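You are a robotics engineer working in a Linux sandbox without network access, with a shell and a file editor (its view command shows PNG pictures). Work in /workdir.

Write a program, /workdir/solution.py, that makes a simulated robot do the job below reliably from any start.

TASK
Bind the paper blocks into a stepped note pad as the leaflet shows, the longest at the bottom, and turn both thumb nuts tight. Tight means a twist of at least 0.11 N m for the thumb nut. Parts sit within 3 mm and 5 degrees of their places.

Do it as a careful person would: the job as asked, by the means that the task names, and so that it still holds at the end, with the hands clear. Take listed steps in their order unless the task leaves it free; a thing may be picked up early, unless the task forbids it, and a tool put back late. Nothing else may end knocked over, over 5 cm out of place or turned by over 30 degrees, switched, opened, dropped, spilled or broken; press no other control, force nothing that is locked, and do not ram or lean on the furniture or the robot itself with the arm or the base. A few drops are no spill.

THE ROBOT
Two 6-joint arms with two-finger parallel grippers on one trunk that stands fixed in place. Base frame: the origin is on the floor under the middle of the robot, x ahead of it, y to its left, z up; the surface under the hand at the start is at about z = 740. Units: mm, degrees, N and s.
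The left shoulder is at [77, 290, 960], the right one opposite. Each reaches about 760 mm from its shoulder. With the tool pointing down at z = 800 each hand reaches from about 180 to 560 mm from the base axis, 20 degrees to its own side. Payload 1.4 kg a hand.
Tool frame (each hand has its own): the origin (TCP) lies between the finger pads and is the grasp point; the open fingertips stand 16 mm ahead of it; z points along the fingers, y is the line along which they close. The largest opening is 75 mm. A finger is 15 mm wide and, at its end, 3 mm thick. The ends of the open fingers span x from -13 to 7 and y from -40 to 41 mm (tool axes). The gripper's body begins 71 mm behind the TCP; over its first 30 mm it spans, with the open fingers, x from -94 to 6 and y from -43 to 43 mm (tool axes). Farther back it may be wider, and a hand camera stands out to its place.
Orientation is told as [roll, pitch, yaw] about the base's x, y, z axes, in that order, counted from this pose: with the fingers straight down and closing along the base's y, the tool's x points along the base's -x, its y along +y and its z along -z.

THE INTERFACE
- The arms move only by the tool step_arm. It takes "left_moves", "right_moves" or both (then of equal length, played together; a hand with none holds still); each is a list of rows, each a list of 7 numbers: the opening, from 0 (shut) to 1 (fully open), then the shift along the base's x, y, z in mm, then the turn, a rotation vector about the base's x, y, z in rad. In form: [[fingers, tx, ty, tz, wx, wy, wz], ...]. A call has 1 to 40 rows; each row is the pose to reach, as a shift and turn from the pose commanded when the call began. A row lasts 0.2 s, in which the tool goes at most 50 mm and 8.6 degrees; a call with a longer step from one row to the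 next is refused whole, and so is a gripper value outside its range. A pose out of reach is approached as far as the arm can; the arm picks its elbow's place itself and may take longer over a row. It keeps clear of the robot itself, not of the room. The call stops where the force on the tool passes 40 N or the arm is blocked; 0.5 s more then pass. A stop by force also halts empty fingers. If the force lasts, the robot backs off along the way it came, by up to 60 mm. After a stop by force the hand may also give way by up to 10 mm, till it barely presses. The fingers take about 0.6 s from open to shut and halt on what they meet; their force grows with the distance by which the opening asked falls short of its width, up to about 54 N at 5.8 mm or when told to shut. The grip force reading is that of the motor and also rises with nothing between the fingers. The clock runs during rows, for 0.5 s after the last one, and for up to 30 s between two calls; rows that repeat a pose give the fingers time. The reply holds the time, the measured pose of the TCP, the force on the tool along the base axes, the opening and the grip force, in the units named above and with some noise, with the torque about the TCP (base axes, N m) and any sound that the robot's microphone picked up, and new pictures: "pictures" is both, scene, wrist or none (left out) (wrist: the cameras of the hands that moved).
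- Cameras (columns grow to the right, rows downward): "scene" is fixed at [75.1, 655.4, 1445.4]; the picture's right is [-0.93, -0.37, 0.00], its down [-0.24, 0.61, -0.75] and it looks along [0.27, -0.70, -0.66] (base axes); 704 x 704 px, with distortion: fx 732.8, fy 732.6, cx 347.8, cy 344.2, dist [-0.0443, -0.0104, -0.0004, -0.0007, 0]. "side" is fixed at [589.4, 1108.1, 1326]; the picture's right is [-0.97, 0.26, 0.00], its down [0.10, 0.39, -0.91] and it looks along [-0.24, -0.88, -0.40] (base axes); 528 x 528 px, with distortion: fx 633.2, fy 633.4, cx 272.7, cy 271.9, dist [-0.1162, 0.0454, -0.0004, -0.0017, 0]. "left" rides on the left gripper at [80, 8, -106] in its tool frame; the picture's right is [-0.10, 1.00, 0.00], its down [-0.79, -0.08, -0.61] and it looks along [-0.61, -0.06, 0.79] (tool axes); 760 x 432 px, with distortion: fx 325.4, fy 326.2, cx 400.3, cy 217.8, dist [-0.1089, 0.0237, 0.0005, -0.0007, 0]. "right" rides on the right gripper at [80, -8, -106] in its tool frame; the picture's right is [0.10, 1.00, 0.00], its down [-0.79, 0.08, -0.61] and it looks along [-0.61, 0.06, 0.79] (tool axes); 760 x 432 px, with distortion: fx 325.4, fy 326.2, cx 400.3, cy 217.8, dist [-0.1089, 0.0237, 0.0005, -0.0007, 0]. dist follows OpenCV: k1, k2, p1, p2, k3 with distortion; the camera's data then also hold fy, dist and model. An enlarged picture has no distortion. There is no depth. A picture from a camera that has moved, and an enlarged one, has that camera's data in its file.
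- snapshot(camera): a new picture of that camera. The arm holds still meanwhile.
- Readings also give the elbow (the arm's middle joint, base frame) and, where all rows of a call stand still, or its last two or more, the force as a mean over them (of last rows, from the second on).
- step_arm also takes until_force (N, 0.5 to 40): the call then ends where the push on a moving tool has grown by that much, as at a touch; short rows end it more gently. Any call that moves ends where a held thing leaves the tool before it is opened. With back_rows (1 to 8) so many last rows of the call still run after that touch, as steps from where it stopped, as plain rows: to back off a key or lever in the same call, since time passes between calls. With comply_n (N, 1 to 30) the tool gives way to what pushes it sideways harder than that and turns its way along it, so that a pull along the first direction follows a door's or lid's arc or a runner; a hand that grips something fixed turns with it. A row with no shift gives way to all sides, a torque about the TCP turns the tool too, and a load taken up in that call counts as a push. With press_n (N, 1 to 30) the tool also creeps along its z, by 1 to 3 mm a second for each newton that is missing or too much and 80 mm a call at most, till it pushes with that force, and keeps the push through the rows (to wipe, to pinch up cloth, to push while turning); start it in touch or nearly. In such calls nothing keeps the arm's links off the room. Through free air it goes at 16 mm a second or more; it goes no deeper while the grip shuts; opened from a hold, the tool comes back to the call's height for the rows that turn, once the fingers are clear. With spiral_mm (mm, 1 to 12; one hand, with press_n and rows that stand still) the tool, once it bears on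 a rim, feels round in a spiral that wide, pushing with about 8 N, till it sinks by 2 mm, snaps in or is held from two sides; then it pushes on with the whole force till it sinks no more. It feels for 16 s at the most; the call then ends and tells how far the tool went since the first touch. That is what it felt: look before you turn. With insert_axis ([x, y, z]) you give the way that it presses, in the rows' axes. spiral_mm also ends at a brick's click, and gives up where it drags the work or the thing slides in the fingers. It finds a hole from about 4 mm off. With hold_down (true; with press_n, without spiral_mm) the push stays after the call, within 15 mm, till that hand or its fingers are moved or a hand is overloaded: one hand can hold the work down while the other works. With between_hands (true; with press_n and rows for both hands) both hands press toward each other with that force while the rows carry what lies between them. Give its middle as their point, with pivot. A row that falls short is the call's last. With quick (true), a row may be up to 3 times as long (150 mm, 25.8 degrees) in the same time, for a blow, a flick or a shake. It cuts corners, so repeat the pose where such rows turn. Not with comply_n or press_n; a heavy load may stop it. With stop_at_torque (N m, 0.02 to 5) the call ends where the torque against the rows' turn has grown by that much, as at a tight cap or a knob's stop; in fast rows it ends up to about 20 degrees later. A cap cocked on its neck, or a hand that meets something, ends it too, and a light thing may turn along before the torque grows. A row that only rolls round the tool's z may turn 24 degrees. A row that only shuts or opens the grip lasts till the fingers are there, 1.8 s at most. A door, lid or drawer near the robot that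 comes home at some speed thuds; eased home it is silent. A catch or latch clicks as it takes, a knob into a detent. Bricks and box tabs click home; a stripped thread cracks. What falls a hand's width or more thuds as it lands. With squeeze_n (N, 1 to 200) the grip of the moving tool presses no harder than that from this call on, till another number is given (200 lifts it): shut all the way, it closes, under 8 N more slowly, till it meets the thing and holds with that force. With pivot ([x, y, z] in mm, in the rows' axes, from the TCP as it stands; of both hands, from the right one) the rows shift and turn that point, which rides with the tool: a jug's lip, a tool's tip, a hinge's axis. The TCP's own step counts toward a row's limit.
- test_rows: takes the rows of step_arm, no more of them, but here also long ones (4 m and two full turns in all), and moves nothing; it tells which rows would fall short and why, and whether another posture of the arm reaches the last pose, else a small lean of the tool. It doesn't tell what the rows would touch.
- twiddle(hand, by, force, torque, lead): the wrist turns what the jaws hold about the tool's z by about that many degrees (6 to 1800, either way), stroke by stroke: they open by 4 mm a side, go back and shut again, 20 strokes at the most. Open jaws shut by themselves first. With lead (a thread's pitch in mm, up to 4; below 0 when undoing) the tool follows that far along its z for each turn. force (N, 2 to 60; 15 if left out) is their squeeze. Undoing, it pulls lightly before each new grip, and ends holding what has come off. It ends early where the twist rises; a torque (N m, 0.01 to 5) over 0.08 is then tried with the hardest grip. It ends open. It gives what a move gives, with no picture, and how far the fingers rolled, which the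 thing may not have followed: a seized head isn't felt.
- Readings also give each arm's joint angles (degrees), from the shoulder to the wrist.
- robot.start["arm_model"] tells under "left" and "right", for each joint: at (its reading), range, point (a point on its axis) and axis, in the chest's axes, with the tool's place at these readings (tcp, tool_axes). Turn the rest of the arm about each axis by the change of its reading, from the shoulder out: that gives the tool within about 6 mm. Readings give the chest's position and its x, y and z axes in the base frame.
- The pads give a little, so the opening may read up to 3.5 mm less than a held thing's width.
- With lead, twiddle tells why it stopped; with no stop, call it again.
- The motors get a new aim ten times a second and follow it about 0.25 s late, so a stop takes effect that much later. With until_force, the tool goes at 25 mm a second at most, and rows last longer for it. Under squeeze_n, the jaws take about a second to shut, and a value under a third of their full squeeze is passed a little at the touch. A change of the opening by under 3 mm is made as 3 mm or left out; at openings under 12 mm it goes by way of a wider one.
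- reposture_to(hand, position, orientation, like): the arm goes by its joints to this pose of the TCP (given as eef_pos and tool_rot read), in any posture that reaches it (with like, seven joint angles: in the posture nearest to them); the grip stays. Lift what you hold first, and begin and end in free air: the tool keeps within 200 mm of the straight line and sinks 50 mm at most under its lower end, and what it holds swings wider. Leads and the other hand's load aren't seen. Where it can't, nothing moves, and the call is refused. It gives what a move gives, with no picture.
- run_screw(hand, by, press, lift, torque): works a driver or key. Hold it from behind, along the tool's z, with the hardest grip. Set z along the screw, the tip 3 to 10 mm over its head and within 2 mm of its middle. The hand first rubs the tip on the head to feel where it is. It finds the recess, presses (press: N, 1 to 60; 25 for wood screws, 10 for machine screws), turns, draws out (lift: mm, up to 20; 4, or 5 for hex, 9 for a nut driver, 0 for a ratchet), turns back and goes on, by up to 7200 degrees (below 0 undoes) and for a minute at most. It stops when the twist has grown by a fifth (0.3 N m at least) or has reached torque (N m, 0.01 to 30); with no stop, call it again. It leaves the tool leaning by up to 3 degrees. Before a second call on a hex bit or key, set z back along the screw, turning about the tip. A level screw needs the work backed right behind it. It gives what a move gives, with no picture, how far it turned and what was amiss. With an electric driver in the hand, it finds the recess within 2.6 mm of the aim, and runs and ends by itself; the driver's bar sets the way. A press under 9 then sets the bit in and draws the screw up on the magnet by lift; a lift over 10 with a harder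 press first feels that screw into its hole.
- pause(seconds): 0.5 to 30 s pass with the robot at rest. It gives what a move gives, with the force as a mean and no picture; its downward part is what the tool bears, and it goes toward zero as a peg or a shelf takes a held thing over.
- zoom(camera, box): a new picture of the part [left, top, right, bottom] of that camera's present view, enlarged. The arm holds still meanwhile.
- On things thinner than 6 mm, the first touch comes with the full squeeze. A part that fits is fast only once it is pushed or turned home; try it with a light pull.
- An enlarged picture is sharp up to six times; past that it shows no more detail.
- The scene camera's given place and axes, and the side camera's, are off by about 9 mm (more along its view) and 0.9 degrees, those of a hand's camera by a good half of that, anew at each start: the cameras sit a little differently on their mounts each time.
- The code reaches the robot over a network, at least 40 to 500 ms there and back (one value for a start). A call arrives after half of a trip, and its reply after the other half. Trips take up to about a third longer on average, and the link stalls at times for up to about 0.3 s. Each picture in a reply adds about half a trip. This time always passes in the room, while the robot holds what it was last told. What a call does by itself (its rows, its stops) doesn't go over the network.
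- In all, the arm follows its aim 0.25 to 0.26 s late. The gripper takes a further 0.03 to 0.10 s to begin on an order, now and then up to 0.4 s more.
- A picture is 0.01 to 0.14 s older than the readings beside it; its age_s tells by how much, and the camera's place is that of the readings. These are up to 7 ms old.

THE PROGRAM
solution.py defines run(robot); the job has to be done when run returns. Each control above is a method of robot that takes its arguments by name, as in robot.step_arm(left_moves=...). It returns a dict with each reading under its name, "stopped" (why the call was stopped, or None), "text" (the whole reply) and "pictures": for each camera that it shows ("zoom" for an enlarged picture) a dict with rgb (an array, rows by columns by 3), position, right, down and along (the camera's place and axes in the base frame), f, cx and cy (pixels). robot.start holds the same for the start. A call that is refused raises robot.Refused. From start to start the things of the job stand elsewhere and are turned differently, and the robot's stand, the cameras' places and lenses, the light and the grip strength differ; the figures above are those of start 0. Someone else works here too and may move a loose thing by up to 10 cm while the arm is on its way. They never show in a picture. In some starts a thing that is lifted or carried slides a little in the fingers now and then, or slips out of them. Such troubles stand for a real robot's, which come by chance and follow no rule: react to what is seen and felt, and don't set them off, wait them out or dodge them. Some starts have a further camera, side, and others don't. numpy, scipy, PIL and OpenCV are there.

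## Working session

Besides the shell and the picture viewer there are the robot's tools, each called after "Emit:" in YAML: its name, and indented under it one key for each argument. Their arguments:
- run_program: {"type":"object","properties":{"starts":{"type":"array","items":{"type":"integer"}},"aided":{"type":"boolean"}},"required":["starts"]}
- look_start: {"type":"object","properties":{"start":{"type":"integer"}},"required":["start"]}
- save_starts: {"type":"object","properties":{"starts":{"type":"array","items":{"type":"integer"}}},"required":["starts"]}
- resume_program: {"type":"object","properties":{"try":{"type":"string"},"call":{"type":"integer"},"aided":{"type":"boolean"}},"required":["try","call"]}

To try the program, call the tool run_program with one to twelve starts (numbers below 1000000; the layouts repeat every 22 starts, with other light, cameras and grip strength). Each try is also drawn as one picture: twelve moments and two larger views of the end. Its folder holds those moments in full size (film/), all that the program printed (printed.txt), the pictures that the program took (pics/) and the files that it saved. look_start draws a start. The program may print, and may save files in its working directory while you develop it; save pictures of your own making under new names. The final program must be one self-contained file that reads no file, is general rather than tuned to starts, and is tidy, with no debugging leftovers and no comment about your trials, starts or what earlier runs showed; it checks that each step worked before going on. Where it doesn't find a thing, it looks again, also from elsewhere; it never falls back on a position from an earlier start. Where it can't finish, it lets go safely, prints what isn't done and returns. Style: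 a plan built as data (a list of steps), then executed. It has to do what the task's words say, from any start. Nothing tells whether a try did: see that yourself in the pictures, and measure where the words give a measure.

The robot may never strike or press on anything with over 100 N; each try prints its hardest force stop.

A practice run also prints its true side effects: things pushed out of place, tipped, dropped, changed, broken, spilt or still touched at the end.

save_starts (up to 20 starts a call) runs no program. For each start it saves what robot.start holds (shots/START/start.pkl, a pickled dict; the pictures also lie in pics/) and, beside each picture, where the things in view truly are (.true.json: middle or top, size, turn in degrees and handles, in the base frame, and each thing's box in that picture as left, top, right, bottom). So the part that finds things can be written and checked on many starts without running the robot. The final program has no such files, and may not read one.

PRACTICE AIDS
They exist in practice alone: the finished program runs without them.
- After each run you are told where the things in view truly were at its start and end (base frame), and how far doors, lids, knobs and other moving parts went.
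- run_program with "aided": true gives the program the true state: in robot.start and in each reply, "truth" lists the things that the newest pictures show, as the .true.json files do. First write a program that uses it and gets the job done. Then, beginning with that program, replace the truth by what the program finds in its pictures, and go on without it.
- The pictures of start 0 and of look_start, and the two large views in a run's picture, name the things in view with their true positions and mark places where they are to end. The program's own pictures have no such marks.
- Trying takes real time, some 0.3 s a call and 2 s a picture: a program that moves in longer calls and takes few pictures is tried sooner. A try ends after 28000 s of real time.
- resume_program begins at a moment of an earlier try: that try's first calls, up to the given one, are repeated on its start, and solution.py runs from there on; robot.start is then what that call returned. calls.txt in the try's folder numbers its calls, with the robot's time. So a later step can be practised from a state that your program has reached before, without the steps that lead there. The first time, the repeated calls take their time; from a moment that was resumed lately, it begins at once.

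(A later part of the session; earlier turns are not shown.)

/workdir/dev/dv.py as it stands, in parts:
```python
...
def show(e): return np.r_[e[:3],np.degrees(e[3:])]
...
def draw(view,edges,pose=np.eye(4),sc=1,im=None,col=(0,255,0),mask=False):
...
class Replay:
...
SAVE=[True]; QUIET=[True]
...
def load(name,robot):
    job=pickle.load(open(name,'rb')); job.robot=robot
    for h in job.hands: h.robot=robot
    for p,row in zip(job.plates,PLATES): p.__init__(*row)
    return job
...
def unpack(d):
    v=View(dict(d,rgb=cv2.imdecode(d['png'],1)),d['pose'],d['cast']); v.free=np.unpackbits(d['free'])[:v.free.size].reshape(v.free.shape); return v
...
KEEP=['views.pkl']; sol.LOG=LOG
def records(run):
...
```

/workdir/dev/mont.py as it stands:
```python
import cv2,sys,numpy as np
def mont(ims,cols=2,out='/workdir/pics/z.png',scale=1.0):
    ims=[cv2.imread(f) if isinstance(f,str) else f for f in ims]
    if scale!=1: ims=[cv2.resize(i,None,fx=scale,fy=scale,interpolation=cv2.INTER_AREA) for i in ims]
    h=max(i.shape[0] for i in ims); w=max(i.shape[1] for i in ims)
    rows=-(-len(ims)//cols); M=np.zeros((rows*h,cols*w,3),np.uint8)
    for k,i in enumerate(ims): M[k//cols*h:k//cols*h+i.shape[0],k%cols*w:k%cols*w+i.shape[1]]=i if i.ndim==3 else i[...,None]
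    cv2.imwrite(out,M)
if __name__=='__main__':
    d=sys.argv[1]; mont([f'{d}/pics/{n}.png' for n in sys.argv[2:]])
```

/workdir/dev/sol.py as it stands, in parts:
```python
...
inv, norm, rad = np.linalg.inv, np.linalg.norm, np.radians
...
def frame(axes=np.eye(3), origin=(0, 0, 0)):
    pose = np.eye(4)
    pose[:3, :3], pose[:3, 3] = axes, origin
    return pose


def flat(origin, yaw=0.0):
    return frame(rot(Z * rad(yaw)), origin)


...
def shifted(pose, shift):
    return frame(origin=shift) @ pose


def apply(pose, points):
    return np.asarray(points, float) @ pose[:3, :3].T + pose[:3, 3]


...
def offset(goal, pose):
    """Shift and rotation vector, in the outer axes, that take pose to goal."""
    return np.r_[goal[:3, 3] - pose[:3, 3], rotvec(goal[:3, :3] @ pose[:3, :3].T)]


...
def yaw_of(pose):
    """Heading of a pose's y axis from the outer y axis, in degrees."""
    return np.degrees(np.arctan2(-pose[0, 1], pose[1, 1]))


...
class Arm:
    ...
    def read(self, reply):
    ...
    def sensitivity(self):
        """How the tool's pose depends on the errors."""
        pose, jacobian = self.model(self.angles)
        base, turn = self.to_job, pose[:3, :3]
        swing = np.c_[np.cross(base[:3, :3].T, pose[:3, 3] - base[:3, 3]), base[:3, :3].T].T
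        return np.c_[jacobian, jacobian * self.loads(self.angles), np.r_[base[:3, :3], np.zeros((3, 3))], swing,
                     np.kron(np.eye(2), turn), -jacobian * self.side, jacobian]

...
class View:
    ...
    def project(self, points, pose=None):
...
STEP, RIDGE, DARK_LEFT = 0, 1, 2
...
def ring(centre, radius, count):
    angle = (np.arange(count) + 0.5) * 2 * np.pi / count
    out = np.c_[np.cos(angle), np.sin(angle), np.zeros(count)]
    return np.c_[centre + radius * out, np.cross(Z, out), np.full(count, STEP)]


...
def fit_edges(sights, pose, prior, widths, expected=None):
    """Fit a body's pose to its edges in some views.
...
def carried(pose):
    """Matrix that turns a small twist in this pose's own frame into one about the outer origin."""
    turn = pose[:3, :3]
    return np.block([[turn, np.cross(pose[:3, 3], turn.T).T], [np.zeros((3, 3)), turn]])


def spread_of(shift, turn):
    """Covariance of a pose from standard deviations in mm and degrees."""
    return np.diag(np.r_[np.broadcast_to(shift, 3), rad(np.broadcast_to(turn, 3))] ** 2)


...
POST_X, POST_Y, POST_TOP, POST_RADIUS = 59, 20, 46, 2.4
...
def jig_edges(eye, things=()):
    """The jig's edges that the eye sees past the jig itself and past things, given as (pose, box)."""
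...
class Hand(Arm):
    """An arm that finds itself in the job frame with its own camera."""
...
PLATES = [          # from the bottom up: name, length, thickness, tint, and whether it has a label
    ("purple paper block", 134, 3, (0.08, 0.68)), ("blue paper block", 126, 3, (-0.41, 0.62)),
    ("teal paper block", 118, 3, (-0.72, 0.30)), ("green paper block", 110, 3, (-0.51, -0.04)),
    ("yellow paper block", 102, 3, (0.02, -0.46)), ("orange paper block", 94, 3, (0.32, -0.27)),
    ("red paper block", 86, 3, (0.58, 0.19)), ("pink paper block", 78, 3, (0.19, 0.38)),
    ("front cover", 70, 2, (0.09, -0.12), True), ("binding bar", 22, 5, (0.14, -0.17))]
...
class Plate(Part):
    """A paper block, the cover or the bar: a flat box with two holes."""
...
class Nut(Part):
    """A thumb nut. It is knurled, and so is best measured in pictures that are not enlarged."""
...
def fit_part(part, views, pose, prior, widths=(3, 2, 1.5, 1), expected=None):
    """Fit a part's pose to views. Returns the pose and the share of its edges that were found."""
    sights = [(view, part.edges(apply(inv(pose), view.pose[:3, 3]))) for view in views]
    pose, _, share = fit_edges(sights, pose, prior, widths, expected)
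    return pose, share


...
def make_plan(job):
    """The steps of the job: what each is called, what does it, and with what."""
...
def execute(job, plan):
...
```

```bash
cd /workdir/runs/037_start1; grep -v "sides" log.txt | cut -c1-190; cat printed.txt; ls
```

```text
== 12 start the left thumb nut  call 0 t 0  
identify #1 thumb  True share 0.73 col 0.60 marks 0.54 [-176.1   37.2    0. ] 0.04 0.00
  down #2 thumb  0.84 [-0.4  0.3  0.1] 0.42
grip  thumb  left 15.00 33.00 [-1.9  0.5  5.5]
inspect #3 thumb  0.56 0.79 slip [-3.4  0.2  1.6  0.   0.8 -0. ] at [ 54.3  18.4  62.4   0.3   0.2 -16.8]
inspect #4 thumb  0.64 0.78 slip [ 0.8  0.3 -0.   0.   0.5 -0. ] at [ 58.3  20.2  52.4  -0.   -0.3 -16.6]
inspect #5 thumb  0.63 0.77 slip [ 0.6  0.2 -0.1 -0.1 -0.2  0. ] at [ 57.9  21.   46.    0.4   0.3 -16.4]
inspect #6 thumb  0.65 0.78 slip [ 0.9  0.1 -0.3 -0.2 -0.9  0. ] at [ 56.1  20.4  48.6   0.   -0.9 -16.8]
inspect #7 thumb  0.66 0.78 slip [ 0.6  0.1 -0.2  0.  -0.4  0. ] at [ 57.7  20.9  45.7   0.7   0.2 -16.7]
inspect #8 thumb  0.63 0.79 slip [ 0.7  0.1 -0.1 -0.3 -1.2  0. ] at [ 56.   21.3  50.4   0.3  -1.3 -16.5]
inspect #9 thumb  0.65 0.78 slip [ 0.4  0.2 -0.1 -0.1  0.2 -0. ] at [ 57.7  20.2  45.8   0.9   0.4 -16.5]
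inspect #10 thumb  0.57 0.76 slip [ 0.9  0.2 -0.3  0.2 -0.6  0. ] at [ 56.7  21.1  51.6   0.6  -0.8 -16.9]
inspect #11 thumb  0.56 0.75 slip [ 0.7  0.2 -0.2 -0.2 -0.3 -0. ] at [ 58.9  19.8  46.1   1.1   0.2 -16.8]
inspect #12 thumb  0.57 0.76 slip [ 0.7  0.2 -0.2 -0.2 -0.3  0. ] at [ 57.3  20.8  51.7   0.3  -0.7 -16.8]
inspect #13 thumb  0.55 0.76 slip [ 0.5  0.2 -0.1 -0.   0.1 -0. ] at [ 60.3  20.4  44.9   0.8   1.6 -16.8]
nut #14 thumb  0.66 0.58 [ 0.4 -0.3  6.3]
== 13 tighten the left thumb nut  call 57 t 143  
nut #15 thumb  0.63 0.49 [-0.1  0.9  6.7]
nut #16 thumb  0.74 0.30 [-0.2 -0.2  6. ]
stroke   0 5.99 False 15.40 0.34 0.07 [-0.9 -0.1 -1.9] None
stroke   1 5.75 False 15.20 0.10 0.05 [-1.   0.1 -1.7] None
stroke   2 5.51 False 15.40 0.43 0.07 [-1.1  1.4 -2. ] None
stroke   3 5.26 False 15.40 0.59 0.06 [-0.4  0.4  0.5] None
nut #17 thumb  0.75 0.19 [-0.2  0.3  5.1]
stroke   4 5.14 False 15.20 0.50 0.04 [-1.3  0.8 -2.7] None
stroke   5 4.89 False 15.20 0.36 0.05 [-1.5  0.7 -2.3] None
stroke   6 4.65 False 15.40 0.05 0.06 [-1.2 -0.3 -0.7] None
stroke   7 4.40 False 15.20 0.14 0.05 [-0.7  1.  -0.6] None
nut #18 thumb  0.72 0.27 [-0.3  0.3  4.3]
stroke   8 4.32 False 15.40 0.26 0.01 [-1.2  0.7 -3.6] None
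stroke   9 4.08 False 15.40 0.51 -0.01 [-1.2  0.5 -2.6] None
stroke   10 3.83 False 15.20 0.42 0.03 [-1.3  0.2 -1.9] None
stroke   11 3.59 False 15.40 -0.19 -0.05 [-0.8  0.8  0.4] None
nut #19 thumb  0.74 0.20 [-0.  -0.4  3.3]
stroke   12 3.25 False 15.20 0.22 0.03 [-0.8  0.5 -0.3] None
stroke   13 3.01 False 15.40 0.14 0.04 [-1.6 -0.4 -3.4] None
stroke   14 2.76 False 15.40 0.01 0.09 [-1.1  1.4 -2.7] None
stroke   15 2.52 False 15.20 0.30 0.03 [-0.4  0.1 -1.2] None
nut #20 thumb  0.72 0.21 [-0.5 -1.3  3. ]
stroke   16 2.98 False 15.40 0.23 0.04 [-0.8  0.2 -1.4] None
stroke   17 2.74 False 15.40 0.44 0.03 [-1.2  1.  -2.1] None
stroke   18 2.50 False 15.20 0.39 -0.02 [-1.5 -2.3  0. ] None
stroke   19 2.25 False 15.40 0.64 0.05 [-1.7  2.8 -3.8] None
nut #21 thumb  0.74 0.16 [ 0.3 -0.2  1.5]
stroke   20 1.45 False 15.20 0.62 0.05 [-1.5  1.8 -1.8] None
stroke   21 1.21 False 15.20 0.59 0.07 [-1.7  2.  -2.3] None
stroke   22 0.97 False 15.20 0.63 0.03 [-2.9  4.5 -3.7] None
stroke   23 0.72 False 15.20 0.78 0.06 [-2.4  2.5 -1.4] None
nut #22 thumb  0.71 0.20 [-0.5 -1.2  2.2]
stroke   24 2.17 False 15.20 0.53 0.07 [-0.5 -1.5 -3.6] None
stroke   25 1.93 False 15.20 0.32 0.09 [-2.4  0.4 -1.3] None
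stroke   26 1.69 False 15.20 0.58 0.05 [-1.3  0.6  0.3] None
stroke   27 1.44 False 15.20 0.70 0.06 [-1.8  1.3 -0.4] None
nut #23 thumb  0.71 0.21 [0.  0.1 1.5]
stroke   28 1.50 False 15.20 0.62 0.05 [-2.   0.8 -1.1] None
stroke   29 1.25 False 15.40 0.25 0.13 [-1.3 -0.5 -2. ] None
stroke   30 1.01 False 15.40 0.65 0.09 [-2.5  1.7 -1.9] None
stroke   31 0.76 False 15.40 0.73 0.14 [-2.   1.  -1.2] None
nut #24 thumb  0.73 0.17 [ 0.1 -0.   1. ]
stroke   32 0.99 False 15.40 1.16 0.07 [-2.4  2.  -1.6] None
stroke   33 0.74 False 15.40 0.95 0.09 [-1.2  1.  -1.5] None
stopped   stopped in row 3 (left hand): the torque grew by the amount asked; the commanded pose is now the measured one 14.70 [53.1 19.8 60.1]
stroke   34 0.50 True 15.00 95.94 -0.05 [ 2.1  1.5 -0.5] stopped in row 3 (left hand): the torque grew by the amount asked; the commanded pose is now the measured one
stopped   stopped in row 3 (left hand): the torque grew by the amount asked; the commanded pose is now the measured one 14.70 [52.1 19.3 60.6]
stroke   35 0.25 True 15.00 94.62 -0.02 [1.2 0.9 0.2] stopped in row 3 (left hand): the torque grew by the amount asked; the commanded pose is now the measured one
nut #25 thumb  0.68 0.20 [0.2 0.9 1.5]
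stroke   36 1.46 False 15.40 0.78 0.09 [-1.3  1.4 -0.4] None
stroke   37 1.22 False 15.40 0.70 0.11 [-1.1  0.6 -0. ] None
stroke   38 0.98 False 15.40 0.44 0.06 [-2.2  4.8 -3.4] None
stroke   39 0.73 False 15.40 0.33 0.06 [-1.3  0.1  0.3] None
nut #26 thumb  0.69 0.22 [ 0.1 -0.   1.3]
stroke   40 1.25 False 15.40 0.55 0.09 [-1.3  0.4 -0.2] None
stroke   41 1.01 False 15.40 0.95 0.04 [-1.4  0.1  0.1] None
stroke   42 0.76 False 15.40 0.75 0.08 [-1.8  1.8 -1.3] None
stopped   stopped in row 2 (left hand): the torque grew by the amount asked; the commanded pose is now the measured one 15.00 [52.3 18.3 61.8]
stroke   43 0.52 True 15.00 108.32 -0.01 [0.7 1.7 1.1] stopped in row 2 (left hand): the torque grew by the amount asked; the commanded pose is now the measured one
nut #27 thumb  0.73 0.25 [-0.8  0.9  2. ]
stroke   44 1.97 False 15.40 0.46 0.07 [-1.5  0.3  0.1] None
== 14 start the right thumb nut  call 267 t 1073  
identify #28 thumb  True share 0.80 col 0.63 marks 0.47 [-192.1  -65.5    0. ] 0.02 0.01
  down #29 thumb  0.80 [ 1.4 -1.4 -0.1] 0.46
grip  thumb  right 15.00 33.00 [-1.4  1.4  5.5]
inspect #30 thumb  0.68 0.74 slip [ 0.5 -0.3  0.5 -0.5  0.7  0. ] at [ 60.1 -17.2  60.5  -0.4   0.5  43.3]
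inspect #31 thumb  0.66 0.77 slip [-0.7  0.1  0.2 -0.  -0.1 -0. ] at [ 58.6 -21.2  53.5  -0.2  -0.3  43.2]
inspect #32 thumb  0.61 0.76 slip [-0.4  0.1  0.2 -0.3 -0.7 -0. ] at [ 58.7 -21.3  43.5  -0.7   0.9  43.4]
nut #33 thumb  0.60 0.54 [-0.  -0.8  4.9]
== 15 tighten the right thumb nut  call 292 t 1123  
nut #34 thumb  0.61 0.58 [-0.6 -0.4  4. ]
nut #35 thumb  0.63 0.34 [ 0.4 -1.3  4.7]
stroke   0 4.68 False 15.40 0.42 0.00 [ 1.3 -0.2  0.2] None
stroke   1 4.43 False 15.40 0.40 0.03 [ 0.4 -0.  -1.6] None
stroke   2 4.19 False 15.20 -0.12 0.02 [ 0.9 -0.1 -0.4] None
stroke   3 3.95 False 15.40 0.12 0.05 [ 0.4  0.2 -1.2] None
nut #36 thumb  0.65 0.41 [-0.1 -1.7  3.2]
stroke   4 3.20 False 15.40 0.02 0.02 [ 1.  -0.1  0.3] None
stroke   5 2.95 False 15.20 0.44 0.07 [-0.1  0.4 -1.7] None
stroke   6 2.71 False 15.40 0.44 0.00 [ 1.  -0.6 -0.6] None
stroke   7 2.46 False 15.40 0.17 0.00 [-0.3  0.1 -2.9] None
nut #37 thumb  0.66 0.38 [-0.1 -1.7  2.4]
stroke   8 2.35 False 15.20 0.15 0.04 [-0.   0.1 -0.5] None
stroke   9 2.11 False 15.40 0.05 0.01 [ 1.4 -0.5  0.4] None
stroke   10 1.87 False 15.40 0.13 0.02 [-0.3  0.4 -0.2] None
stroke   11 1.62 False 15.40 0.17 0.01 [-0.   0.1 -1.7] None
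nut #38 thumb  0.67 0.41 [ 0.1 -1.4  1.6]
stroke   12 1.64 False 15.40 0.19 0.01 [-0.2  0.3 -2.4] None
stroke   13 1.39 False 15.20 0.12 0.06 [ 0.2  0.2 -2. ] None
stroke   14 1.15 False 15.40 0.39 0.07 [ 0.5 -0.3 -1.2] None
stroke   15 0.91 False 15.40 0.19 0.03 [ 0.3 -0.1 -1. ] None
nut #39 thumb  0.69 0.36 [-0.4 -1.6  0.9]
stroke   16 0.94 False 15.20 0.43 0.07 [ 0.4  0.4 -0.1] None
stroke   17 0.70 True 15.00 -0.11 0.00 [ 1.  -1.2 -1.3] None
stroke   18 0.45 True 14.70 0.20 0.07 [1.  0.6 1.7] None
stopped   stopped in row 12 (right hand): the torque grew by the amount asked; the commanded pose is now the measured one 14.70 [ 52.7 -20.8  60.3]
stroke   19 0.21 True 14.70 31.91 -0.04 [ 1.8  0.3 -0. ] stopped in row 12 (right hand): the torque grew by the amount asked; the commanded pose is now the measured one
nut #40 thumb  0.71 0.36 [ 0.8 -0.3 -0.2]
stopped   stopped in row 3 (right hand): the torque grew by the amount asked; the commanded pose is now the measured one 15.00 [ 57.7 -29.4  60.8]
stroke   20 -0.16 True 15.00 104.39 -0.04 [ 0.2 -1.5  0.6] stopped in row 3 (right hand): the torque grew by the amount asked; the commanded pose is now the measured one
stopped   stopped in row 3 (right hand): the torque grew by the amount asked; the commanded pose is now the measured one 15.00 [ 58.2 -28.7  60.8]
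stroke   21 0 True 15.00 106.00 -0.17 [ 0.3 -0.7  0.6] stopped in row 3 (right hand): the torque grew by the amount asked; the commanded pose is now the measured one
stopped   stopped in row 3 (right hand): the torque grew by the amount asked; the commanded pose is now the measured one 14.70 [ 58.2 -27.9  60.4]
stroke   22 0 True 14.70 105.72 -0.11 [0.5 0.1 0.2] stopped in row 3 (right hand): the torque grew by the amount asked; the commanded pose is now the measured one
== 16 take the hands clear  call 402 t 1586  
!!   done
done
calls.txt
dbg
film
film.png
job12.pkl
job13.pkl
job14.pkl
job15.pkl
job16.pkl
log.txt
pics
printed.txt
rec.pkl
solution.py
views.pkl
```

View /workdir/runs/037_start1/film.png

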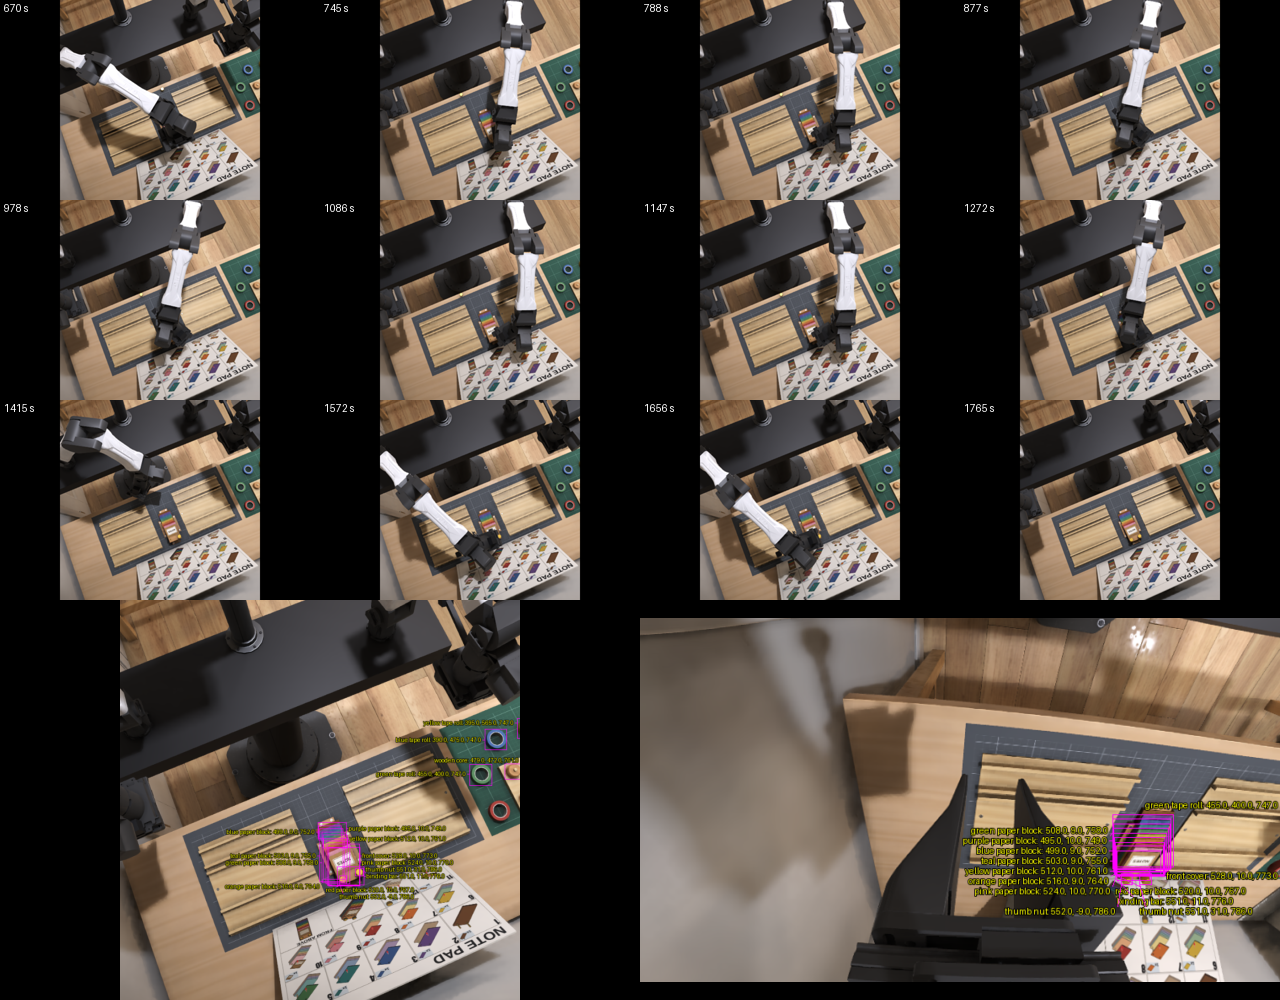

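```bash
cd /workdir/dev; ls -l --time-style=full-iso ../runs/033_*/job0[02].pkl | awk '{print $7,$9}'; cat > k5.py <<'E'
from dv import *
nut=Nut(); bar=Plate(*PLATES[-1]); seat=flat((POST_X,0,34))
for run,n,tag,name,vs,pose,a in records('037')+records('035'):
    if tag!='nut': continue
    views=list(map(unpack,vs)); post=np.array([POST_X,20*np.sign(pose[1,3]),39.])
    fits=[fit_part(bar,views,shifted(seat,Z*dz),spread_of((0.5,0.7,2),(0.2,0.2,1)),(4,3,2,1.5,1)) for dz in (-1.5,0,1.5)]
    b,s=max(fits,key=lambda f:f[1])
    print(n,'nut',(pose[:3,3]-post).round(1),'bar %.2f'%s,show(offset(b,seat)).round(1),'gap %.2f'%(pose[2,3]-b[2,3]-5))
E
python3 k5.py
```

```text
09:09:46.585325134 ../runs/033_start25/job00.pkl
09:11:28.015098944 ../runs/033_start25/job02.pkl
09:10:04.154509961 ../runs/033_start28/job00.pkl
09:11:36.931389688 ../runs/033_start28/job02.pkl
09:09:48.820787794 ../runs/033_start31/job00.pkl
09:11:51.688536409 ../runs/033_start31/job02.pkl
09:09:47.897603424 ../runs/033_start32/job00.pkl
09:11:24.908820988 ../runs/033_start32/job02.pkl
09:09:46.842152802 ../runs/033_start33/job00.pkl
09:11:25.937603136 ../runs/033_start33/job02.pkl
09:10:08.582465695 ../runs/033_start38/job00.pkl
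09:11:31.091197664 ../runs/033_start38/job02.pkl
14 nut [ 0.4 -0.3  6.3] bar 0.70 [ 0.5 -0.5  0.7  0.2 -0.1 -1.8] gap 5.58
15 nut [-0.1  0.9  6.7] bar 0.65 [ 0.2  0.9  1.1  0.1 -0.2 -1.9] gap 5.53
16 nut [-0.2 -0.2  6. ] bar 0.69 [ 0.1  0.5  1.   0.1  0.1 -1.7] gap 4.97
17 nut [-0.2  0.3  5.1] bar 0.70 [ 0.2  0.4  1.2  0.1  0.  -1.7] gap 3.96
18 nut [-0.3  0.3  4.3] bar 0.73 [ 0.4  0.   1.6  0.1  0.2 -0.8] gap 2.75
19 nut [-0.  -0.4  3.3] bar 0.70 [ 0.5 -0.8  1.5  0.1  0.2 -1. ] gap 1.79
20 nut [-0.5 -1.3  3. ] bar 0.67 [ 0.3 -1.6  2.   0.1  0.2 -1.1] gap 0.94
21 nut [ 0.3 -0.2  1.5] bar 0.68 [ 0.4 -0.7  1.3  0.1  0.2 -1.2] gap 0.19
22 nut [-0.5 -1.2  2.2] bar 0.68 [ 0.  -1.5  1.8  0.2  0.1 -1.2] gap 0.39
23 nut [0.  0.1 1.5] bar 0.68 [ 0.1 -0.3  1.2  0.2  0.1 -1.5] gap 0.25
24 nut [ 0.1 -0.   1. ] bar 0.69 [ 0.2 -0.5  0.8  0.1  0.2 -1.2] gap 0.21
25 nut [0.2 0.9 1.5] bar 0.68 [ 0.1  0.1  1.5  0.1  0.1 -0.8] gap -0.03
26 nut [ 0.1 -0.   1.3] bar 0.67 [ 0.3 -0.5  1.   0.1  0.1 -1.2] gap 0.21
27 nut [-0.8  0.9  2. ] bar 0.67 [-0.2  0.6  1.7  0.1  0.1 -0.3] gap 0.24
33 nut [-0.  -0.8  4.9] bar 0.53 [ 0.9 -0.8 -0.7  0.1  0.1 -1.5] gap 5.55
34 nut [-0.6 -0.4  4. ] bar 0.50 [ 0.3  0.6 -1.7  0.1 -0.2 -1.6] gap 5.71
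35 nut [ 0.4 -1.3  4.7] bar 0.57 [ 0.7 -0.3 -0.5  0.1  0.1 -2. ] gap 5.14
36 nut [-0.1 -1.7  3.2] bar 0.57 [ 0.3 -0.9 -0.7  0.2  0.1 -2.1] gap 3.91
37 nut [-0.1 -1.7  2.4] bar 0.63 [ 0.   0.  -1.1  0.2  0.1 -2.3] gap 3.42
38 nut [ 0.1 -1.4  1.6] bar 0.63 [-0.  -0.1 -0.6  0.1  0.  -1.6] gap 2.29
39 nut [-0.4 -1.6  0.9] bar 0.62 [-0.2 -0.  -0.8 -0.3  0.  -2.6] gap 1.75
40 nut [ 0.8 -0.3 -0.2] bar 0.64 [ 0.5  0.4 -0.8 -0.2 -0.1 -1.1] gap 0.69
31 nut [ 0.2 -0.5  5.7] bar 0.67 [ 0.1  0.   0.7 -0.   0.  -1.7] gap 5.00
32 nut [-0.2 -0.1  6.3] bar 0.62 [ 0.3 -0.3  0.9  0.1 -0.1 -1.5] gap 5.47
33 nut [0.3 0.4 6. ] bar 0.70 [ 0.3  0.6  1.2  0.1  0.4 -1.5] gap 4.79
34 nut [-0.4  0.7  5.6] bar 0.70 [0.4 0.4 1.3 0.  0.  0.3] gap 4.26
```

```bash
cd /workdir/dev; cat > k6.py <<'E'
from dv import *
R={r[1]:r for r in records('037')}
ims=[]
for n in (3,4,30,31):
    run,n,tag,name,vs,pose,a=R[n]; v=unpack(vs[1])
    for y in (20,-20):
        c=v.project(np.array([[59,y,44.]]))[0].astype(int)
        im=draw(v,np.vstack([ring(np.array([59,y,46.]),1.5,16),ring(np.array([59,y,45.]),2.45,16)]),sc=4)
        im=cv2.copyMakeBorder(im,400,400,400,400,0)
        ims.append(im[c[1]*4+400-170:c[1]*4+400+170,c[0]*4+400-170:c[0]*4+400+170])
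mont(ims,cols=4)
E
python3 k6.py
```

```text
(no output)
```

View /workdir/pics/z.png

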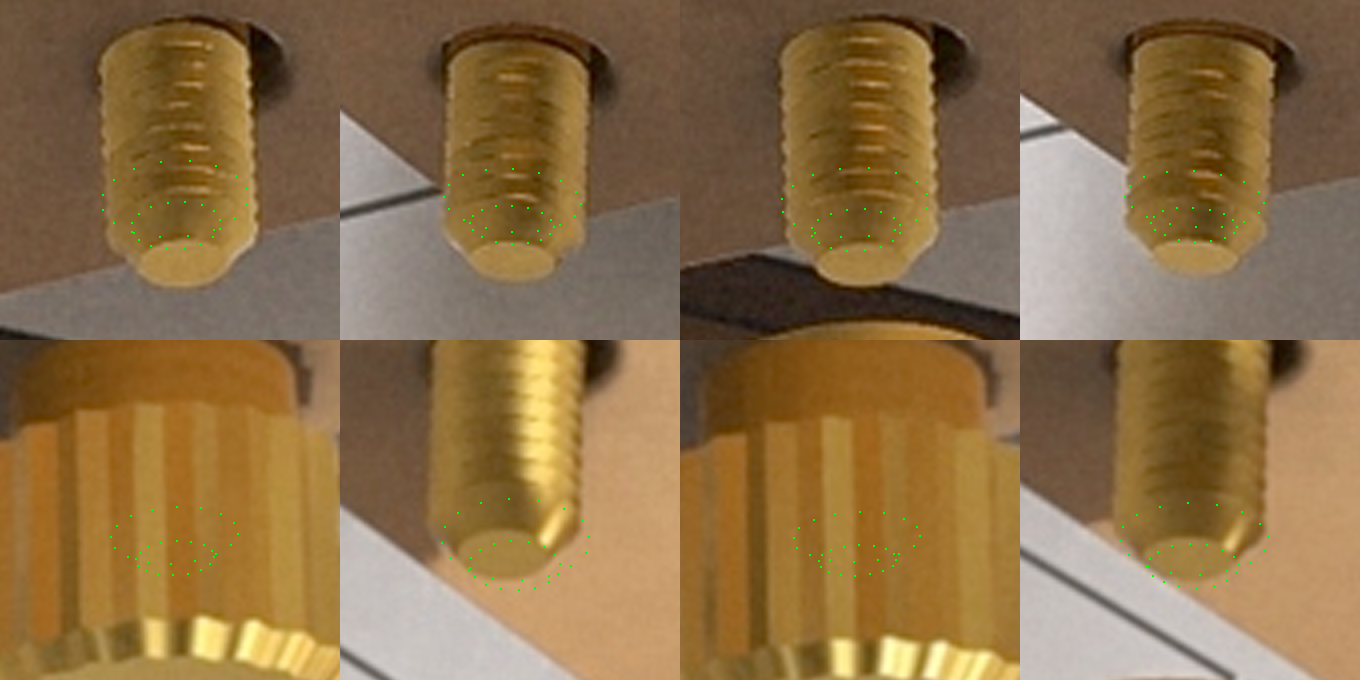

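```bash
cd /workdir/dev; cat > k7.py <<'E'
from dv import *
R=[r for r in records('037') if r[2] in('inspect','nut')]
job=pickle.load(open('/workdir/runs/034_start1/job12.pkl','rb')); things=[(p.pose,p.box) for p in job.plates]
bar=Plate(*PLATES[-1]); seat=flat((POST_X,0,34))
def bardz(views):
    fits=[fit_part(bar,views,shifted(seat,Z*dz),spread_of((0.5,0.7,2),(0.2,0.2,1)),(4,3,2,1.5,1)) for dz in (-1.5,0,1.5)]
    b,s=max(fits,key=lambda f:f[1]); return b[2,3]-34
for run,n,tag,name,vs,pose,a in R[::3]:
    views=list(map(unpack,vs)); v=views[0]; P0=v.pose.copy()
    edges=jig_edges(v.pose[:3,3],things+[(pose,Nut.box)])
    c=carried(frame(origin=v.pose[:3,3])); prior=c@spread_of(10,3)@c.T
    out='%d %s %.1f'%(n,tag,bardz(views))
    for keep in (edges[:,0]<999,edges[:,0]<100,(edges[:,0]<100)&(edges[:,6]==STEP)):
        for w in views: w.pose=P0
        seen,inf,share=fit_edges([(v,edges[keep])],np.eye(4),prior,(2,1.5,1,.7,.7),np.eye(4))
        for w in views: w.pose=inv(seen)@P0
        J=np.c_[np.eye(3),np.cross(np.eye(3),[59,20,46]).T]; S=J@inv(inf+1e-9*np.eye(6))@J.T
        out+=' | %.2f d %s sd %s bar %.1f'%(share,(apply(inv(seen),[59,20,46])-[59,20,46]).round(1),np.sqrt(np.diag(S)).round(1),bardz(views))
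    print(out)
E
python3 k7.py
```

```text
3 inspect 0.9 | 0.60 d [-0.6 -0.  -0.8] sd [0.3 0.1 0.2] bar -0.2 | 0.60 d [-0.3  0.  -1. ] sd [0.3 0.1 0.2] bar -0.1 | 0.78 d [ 0.1 -0.  -1.1] sd [0.4 0.1 0.3] bar -0.2
6 inspect 3.9 | 0.65 d [ 0.1  1.  -1. ] sd [0.3 0.1 0.2] bar 2.9 | 0.73 d [ 0.7  1.2 -1.5] sd [0.3 0.1 0.2] bar 2.6 | 0.71 d [ 0.7  1.2 -1.4] sd [0.3 0.1 0.2] bar 2.6
9 inspect 0.7 | 0.64 d [-0.   0.4 -0.8] sd [0.3 0.1 0.2] bar -0.1 | 0.75 d [ 0.4  0.4 -1.1] sd [0.3 0.1 0.2] bar -0.2 | 0.74 d [ 0.4  0.4 -1.1] sd [0.3 0.1 0.2] bar -0.1
12 inspect 1.3 | 0.57 d [-0.3  0.1 -0.4] sd [0.3 0.1 0.2] bar 1.0 | 0.63 d [ 0.2  0.1 -0.9] sd [0.3 0.1 0.2] bar 1.4 | 0.71 d [ 0.1  0.1 -0.8] sd [0.3 0.1 0.3] bar 0.8
15 nut 1.1 | 0.68 d [-0.1  0.5 -0.3] sd [0.4 0.4 0.5] bar 0.7 | 0.67 d [ 0.6 -1.4 -1.5] sd [0.5 0.4 0.4] bar 0.1 | 0.82 d [-0.5  0.7  0.1] sd [0.5 0.4 0.5] bar 1.0
18 nut 1.6 | 0.63 d [-0.3 -0.5 -1.1] sd [0.2 0.1 0.1] bar 0.4 | 0.69 d [-0.2 -0.5 -1.2] sd [0.2 0.1 0.1] bar 0.3 | 0.70 d [-0.1 -0.6 -1.3] sd [0.3 0.1 0.2] bar 0.2
21 nut 1.3 | 0.67 d [-0.2 -0.5 -1.4] sd [0.2 0.1 0.1] bar -0.2 | 0.70 d [-0.2 -0.6 -1.4] sd [0.2 0.1 0.1] bar -0.2 | 0.72 d [-0.1 -0.6 -1.5] sd [0.2 0.1 0.1] bar -0.2
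24 nut 0.8 | 0.63 d [ 0.1 -0.5 -0.8] sd [0.2 0.1 0.1] bar -0.0 | 0.69 d [ 0.2 -0.7 -0.9] sd [0.2 0.1 0.1] bar -0.1 | 0.71 d [-2.2  0.1  1. ] sd [0.2 0.1 0.1] bar 1.0
27 nut 1.7 | 0.64 d [-0.3 -0.6 -1. ] sd [0.2 0.1 0.1] bar 0.6 | 0.69 d [ 0.7  0.3 -1.9] sd [0.2 0.1 0.1] bar 0.1 | 0.70 d [-2.7 -0.5  1. ] sd [0.3 0.1 0.2] bar 1.1
32 inspect -1.2 | 0.60 d [0.5 0.7 0.5] sd [0.2 0.2 0.2] bar -0.5 | 0.63 d [0.3 0.6 0.7] sd [0.2 0.2 0.2] bar -0.3 | 0.67 d [0.2 0.4 1. ] sd [0.2 0.2 0.2] bar -0.2
35 nut -0.5 | 0.57 d [-0.4  1.2  0. ] sd [0.1 0.2 0.2] bar 0.1 | 0.58 d [-0.4  1.2  0. ] sd [0.1 0.2 0.2] bar 0.1 | 0.59 d [0.2 0.6 0.6] sd [0.1 0.2 0.2] bar 0.6
38 nut -0.6 | 0.56 d [-0.2  1.1  0.2] sd [0.1 0.2 0.2] bar 0.2 | 0.59 d [-0.2  1.2  0.1] sd [0.1 0.2 0.2] bar 0.2 | 0.58 d [0.1 1.  0.3] sd [0.1 0.2 0.2] bar -0.4
```

```bash
cd /workdir/dev; cp sol.py ../runs/037_start1/sol_used.py; cat >> dv.py <<'E'
if 'runs' not in os.getcwd() or 1:
    try:
        if not os.getcwd().startswith('/workdir/dev'): open('sol_used.py','w').write(open('/workdir/dev/sol.py').read())
    except OSError: pass
E
cat > k8.py <<'E'
from dv import *
os.makedirs('/tmp/rp',exist_ok=True); os.chdir('/tmp/rp'); SAVE[0]=False; KEEP[0]=None
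rb=Replay('037'); job=load('/workdir/runs/034_start1/job12.pkl',rb)
old=Hand.locate
def locate(self,shots,things=(),rough=False):
    before=self.pose; sl=self.sensitivity(); P=sl@self.doubt@sl.T
    views,share=old(self,shots,things,rough); v=views[0]
    edges=jig_edges(v.pose[:3,3],things); edges=edges[edges[:,0]<100]
    c=carried(frame(origin=v.pose[:3,3])); prior=c@spread_of(10,3)@c.T
    seen,inf,s2=fit_edges([(v,edges)],np.eye(4),prior,(2,1.5,1,.7,.7),np.eye(4))
    per=v.pose@inv(self.mount); free=inv(seen)@per
    print(rb.i,self.name[0],'yaw %3.0f'%yaw_of(before),'sd',show(np.sqrt(np.diag(P))).round(1),'view-prior',show(offset(per,before)).round(1),'free-view',show(offset(free,per)).round(1),'kf-view',show(offset(self.pose,per)).round(1)[:3],'%.2f %.2f'%(share,s2))
    return views,share
Hand.locate=locate
try: execute(job,make_plan(job)[12:])
except End as e: print(e)
for h in job.hands: print(h.errors.reshape(6,6))
E
python3 k8.py
```

```text
3 l yaw -15 sd [0.5 0.6 0.5 0.1 0.1 0.1] view-prior [ 0.5  1.1 -0.1 -0.1  0.2 -0. ] free-view [-0.2  0.1 -0.9 -0.  -0.  -0. ] kf-view [-0.1 -0.3 -0.1] 0.68 0.68
7 l yaw -15 sd [0.5 0.5 0.4 0.1 0.1 0.1] view-prior [ 0.2  0.2  0.2 -0.1  0.1 -0.2] free-view [-0.1  0.2 -0.8 -0.  -0.1 -0. ] kf-view [-0.1 -0.3 -0. ] 0.69 0.70
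12 l yaw -17 sd [0.5 0.6 0.7 0.1 0.1 0.1] view-prior [-0.8 -0.8  0.9  0.1 -0.8 -0.1] free-view [-0.5  0.  -0.9 -0.1 -0.2  0.1] kf-view [0.9 0.1 0.1] 0.56 0.61
16 l yaw -17 sd [0.4 0.4 0.5 0.1 0.1 0.1] view-prior [-0.7  0.   0.   0.  -0.3  0. ] free-view [ 0.   0.  -0.9 -0.1  0.1 -0. ] kf-view [ 0.5  0.  -0.1] 0.64 0.78
20 l yaw -17 sd [0.3 0.3 0.4 0.  0.1 0.1] view-prior [-0.8  0.   0.2  0.  -0.3  0.1] free-view [ 0.   0.  -1.4 -0.   0.2 -0.1] kf-view [ 0.7 -0.  -0.2] 0.63 0.75
24 l yaw -17 sd [0.4 0.5 0.5 0.1 0.1 0.1] view-prior [-0.9 -0.7  0.5  0.1 -0.3 -0. ] free-view [ 0.8  1.2 -1.4 -0.1  0.2  0. ] kf-view [ 0.6  0.  -0.2] 0.65 0.73
28 l yaw -17 sd [0.3 0.4 0.5 0.1 0.1 0.1] view-prior [-0.5  0.2  0.2  0.  -0.4  0.1] free-view [ 0.3  0.  -1.2 -0.1  0.2 -0. ] kf-view [ 0.6  0.  -0.1] 0.66 0.77
32 l yaw -17 sd [0.4 0.5 0.5 0.1 0.1 0.1] view-prior [-0.6  0.2  0.1  0.1 -0.4  0.1] free-view [ 0.5  0.2 -1.2 -0.2  0.2 -0.1] kf-view [ 0.7  0.  -0.1] 0.63 0.74
36 l yaw -17 sd [0.4 0.4 0.5 0.1 0.1 0.1] view-prior [-0.5 -0.   0.4  0.  -0.4  0.1] free-view [ 0.5  0.5 -1.1 -0.1  0.3 -0.1] kf-view [ 0.6  0.  -0.1] 0.65 0.74
40 l yaw -18 sd [0.4 0.5 0.5 0.1 0.1 0.1] view-prior [-0.9 -0.2  0.4  0.2 -0.4  0.1] free-view [-0.2  0.  -1.  -0.1  0.   0. ] kf-view [ 0.8  0.1 -0.2] 0.57 0.59
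44 l yaw -18 sd [0.3 0.4 0.5 0.1 0.1 0.1] view-prior [-0.6 -0.2  0.3  0.1 -0.4  0.1] free-view [ 0.1  0.4 -1.3 -0.1  0.3 -0.1] kf-view [ 0.6  0.1 -0.1] 0.56 0.65
48 l yaw -18 sd [0.4 0.5 0.5 0.1 0.1 0.1] view-prior [-1.  -0.2 -0.1  0.2 -0.3  0. ] free-view [ 0.3  0.2 -0.9 -0.1  0.2  0. ] kf-view [ 0.7  0.1 -0.1] 0.57 0.62
52 l yaw -18 sd [0.4 0.4 0.5 0.1 0.1 0.1] view-prior [ 0.9  0.4 -0.8 -0.1  0.3 -0.1] free-view [-0.6  0.1 -0.6 -0.1 -0.2  0. ] kf-view [-0.7 -0.   0.3] 0.55 0.61
56 l yaw -54 sd [0.6 0.7 0.7 0.1 0.1 0.1] view-prior [0.5 0.  0.2 0.2 0.3 0. ] free-view [ 0.3  1.  -1.  -0.1  0.1  0. ] kf-view [-0.5  0.1 -0.1] 0.68 0.73
59 l yaw -29 sd [0.5 0.6 0.7 0.1 0.1 0.1] view-prior [0.  1.4 1.4 0.1 0.1 0. ] free-view [ 0.3 -1.3 -1.6 -0.2 -0.3 -0.1] kf-view [ 0.3 -0.7 -0.8] 0.68 0.67
64 l yaw  26 sd [0.5 0.6 0.7 0.1 0.1 0.1] view-prior [ 0.4  0.9 -0.1  0.  -0.2  0. ] free-view [-0.  -0.5 -0.8  0.  -0.   0. ] kf-view [ 0.2 -0.1  0. ] 0.64 0.68
82 l yaw  26 sd [0.5 0.6 0.7 0.1 0.1 0.1] view-prior [ 0.5  1.2 -0.2 -0.  -0.2  0. ] free-view [-0.1 -0.7 -1.   0.   0.1 -0. ] kf-view [ 0.1 -0.1  0. ] 0.64 0.68
100 l yaw  26 sd [0.5 0.6 0.7 0.1 0.1 0.1] view-prior [ 0.4  0.4 -0.2 -0.  -0.2  0. ] free-view [-0.2 -0.6 -1.1  0.1  0.1  0.1] kf-view [ 0.  -0.   0.1] 0.64 0.69
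118 l yaw  26 sd [0.5 0.6 0.7 0.1 0.1 0.1] view-prior [ 0.5  0.3 -0.2  0.  -0.1  0.1] free-view [-0.1 -0.7 -1.1  0.1  0.1  0.1] kf-view [-0.1  0.   0.1] 0.62 0.66
136 l yaw  26 sd [0.5 0.6 0.7 0.1 0.1 0.1] view-prior [-0.6 -0.6  0.7 -0.1 -0.  -0.2] free-view [-0.2 -0.3 -1.2  0.   0.2  0.1] kf-view [ 0.3 -0.  -0.2] 0.66 0.68
154 l yaw  26 sd [0.5 0.6 0.7 0.1 0.1 0.1] view-prior [ 0.5  0.4 -0.1  0.  -0.1  0.1] free-view [-0.2 -0.6 -1.4  0.1 -0.   0.1] kf-view [-0.1  0.   0.1] 0.67 0.70
172 l yaw  26 sd [0.5 0.6 0.7 0.1 0.1 0.1] view-prior [-0.6 -0.8  0.8 -0.1  0.  -0.1] free-view [ 0.  -0.2 -1.4  0.   0.2  0. ] kf-view [ 0.2 -0.  -0.2] 0.65 0.68
190 l yaw  26 sd [0.5 0.6 0.7 0.1 0.1 0.1] view-prior [ 0.5  1.   0.1 -0.  -0.1  0.1] free-view [-0.2 -0.8 -1.2 -0.   0.1  0.1] kf-view [ 0.1 -0.   0. ] 0.68 0.73
208 l yaw  26 sd [0.5 0.6 0.7 0.1 0.1 0.1] view-prior [ 0.4  0.8 -0.2  0.  -0.1  0.1] free-view [ 0.2 -0.6 -0.9  0.  -0.   0.1] kf-view [-0. -0.  0.] 0.63 0.66
226 l yaw  26 sd [0.5 0.6 0.7 0.1 0.1 0.1] view-prior [ 0.4  0.5  0.1 -0.  -0.1  0. ] free-view [-0.1 -0.6 -1.3  0.   0.1  0.1] kf-view [ 0. -0.  0.] 0.67 0.72
244 l yaw  26 sd [0.5 0.6 0.7 0.1 0.1 0.1] view-prior [ 0.1 -0.  -0.2  0.  -0.1  0. ] free-view [-0.  -0.7 -1.1  0.   0.   0. ] kf-view [-0. -0.  0.] 0.67 0.71
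262 l yaw  27 sd [0.5 0.6 0.7 0.1 0.1 0.1] view-prior [-0.4 -0.4  0.8 -0.1  0.  -0.1] free-view [-0.2 -0.7 -1.1 -0.   0.1  0. ] kf-view [ 0.2 -0.  -0.2] 0.66 0.67
270 r yaw -45 sd [0.5 0.6 0.5 0.1 0.1 0.1] view-prior [-0.7 -0.4  0.1  0.1  0.1  0.1] free-view [-0.  -0.6  0.4  0.  -0.  -0. ] kf-view [ 0.1  0.3 -0.2] 0.66 0.67
274 r yaw -45 sd [0.4 0.5 0.4 0.1 0.1 0.1] view-prior [ 0.6 -1.1 -0.1  0.1  0.1  0. ] free-view [ 0.3 -0.9  0.5 -0.  -0.  -0. ] kf-view [-0.2  0.4  0.1] 0.64 0.64
279 r yaw  43 sd [0.5 0.6 0.7 0.1 0.1 0.1] view-prior [ 1.1  1.3 -0.  -0.   0.2 -0. ] free-view [ 0.1  0.4  0.4 -0.  -0.1 -0.1] kf-view [-0.5 -0.2  0.1] 0.68 0.69
283 r yaw  43 sd [0.4 0.5 0.6 0.1 0.1 0.1] view-prior [ 1.   0.2  0.1 -0.   0.2 -0. ] free-view [ 0.4  0.4  0.3 -0.  -0.  -0.1] kf-view [-0.5 -0.1  0.1] 0.66 0.68
287 r yaw  43 sd [0.3 0.4 0.4 0.1 0.1 0.1] view-prior [ 0.6 -0.2 -0.1 -0.   0.2  0. ] free-view [ 0.2  0.5  0.7  0.  -0.1 -0. ] kf-view [-0.4 -0.1  0.1] 0.61 0.63
291 r yaw   7 sd [0.5 0.6 0.7 0.1 0.1 0.1] view-prior [ 1.6 -0.8  0.   0.3  0.6  0.4] free-view [-0.6  0.5  0.6 -0.2 -0.5 -0.2] kf-view [-1.4  0.6  0.1] 0.50 0.57
294 r yaw  31 sd [0.5 0.6 0.7 0.1 0.1 0.1] view-prior [0.1 0.3 0.5 0.  0.  0. ] free-view [ 0.6 -0.2  1.2  0.  -0.1 -0.1] kf-view [-0.1  0.  -0. ] 0.58 0.59
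299 r yaw  86 sd [0.6 0.7 0.7 0.1 0.1 0.1] view-prior [-0.   0.7  0.2  0.3  0.  -0.2] free-view [-0.3  1.1  0.  -0.   0.1 -0. ] kf-view [ 0.1 -0.1  0.1] 0.57 0.60
317 r yaw  86 sd [0.5 0.6 0.7 0.1 0.1 0.1] view-prior [-0.1  0.3 -0.3  0.2  0.  -0.1] free-view [-0.5  1.3  0.6 -0.   0.1  0. ] kf-view [ 0.1 -0.1  0.1] 0.57 0.60
335 r yaw  86 sd [0.5 0.6 0.7 0.1 0.1 0.1] view-prior [ 0.1 -0.3 -0.1  0.1  0.  -0.1] free-view [-0.4  1.3  0.4 -0.   0.1 -0. ] kf-view [0.1 0.  0. ] 0.56 0.58
353 r yaw  86 sd [0.5 0.6 0.7 0.1 0.1 0.1] view-prior [-0.2  0.1 -0.3  0.1  0.  -0.1] free-view [-0.1  1.2  0.1 -0.1  0.1  0.1] kf-view [ 0.1 -0.   0.1] 0.56 0.60
371 r yaw  86 sd [0.5 0.6 0.7 0.1 0.1 0.1] view-prior [-0.  -0.1  0.   0.1  0.  -0.2] free-view [-0.1  1.3 -0.1 -0.   0.2  0. ] kf-view [ 0.1 -0.   0. ] 0.56 0.59
389 r yaw  87 sd [0.5 0.6 0.7 0.1 0.1 0.1] view-prior [ 0.4 -0.5 -0.  -0.   0.1 -0.1] free-view [-0.4  1.2 -0.  -0.   0.1 -0. ] kf-view [-0.1 -0.1  0.1] 0.59 0.62
done
[[ 0.8   1.36 -0.71 -3.26  1.53  0.96]
 [ 0.   -0.03  0.56 -0.07  0.38  0.  ]
 [ 1.12  5.    0.78 -0.   -0.02  0.01]
 [-0.72 -0.96 -0.84 -0.   -0.   -0.  ]
 [ 0.06  0.01  0.01  0.03  0.04  0.  ]
 [ 0.   -0.    0.    0.   -0.    0.  ]]
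[[-0.01  0.76 -0.72 -1.23  1.19 -1.48]
 [ 0.   -0.    0.55  0.55  1.31 -0.  ]
 [-2.88  6.43 -0.04 -0.   -0.01  0.01]
 [ 1.32 -0.   -0.53  0.   -0.   -0.  ]
 [ 0.11  0.02  0.02  0.02  0.06  0.03]
 [-0.   -0.   -0.    0.   -0.    0.  ]]
```

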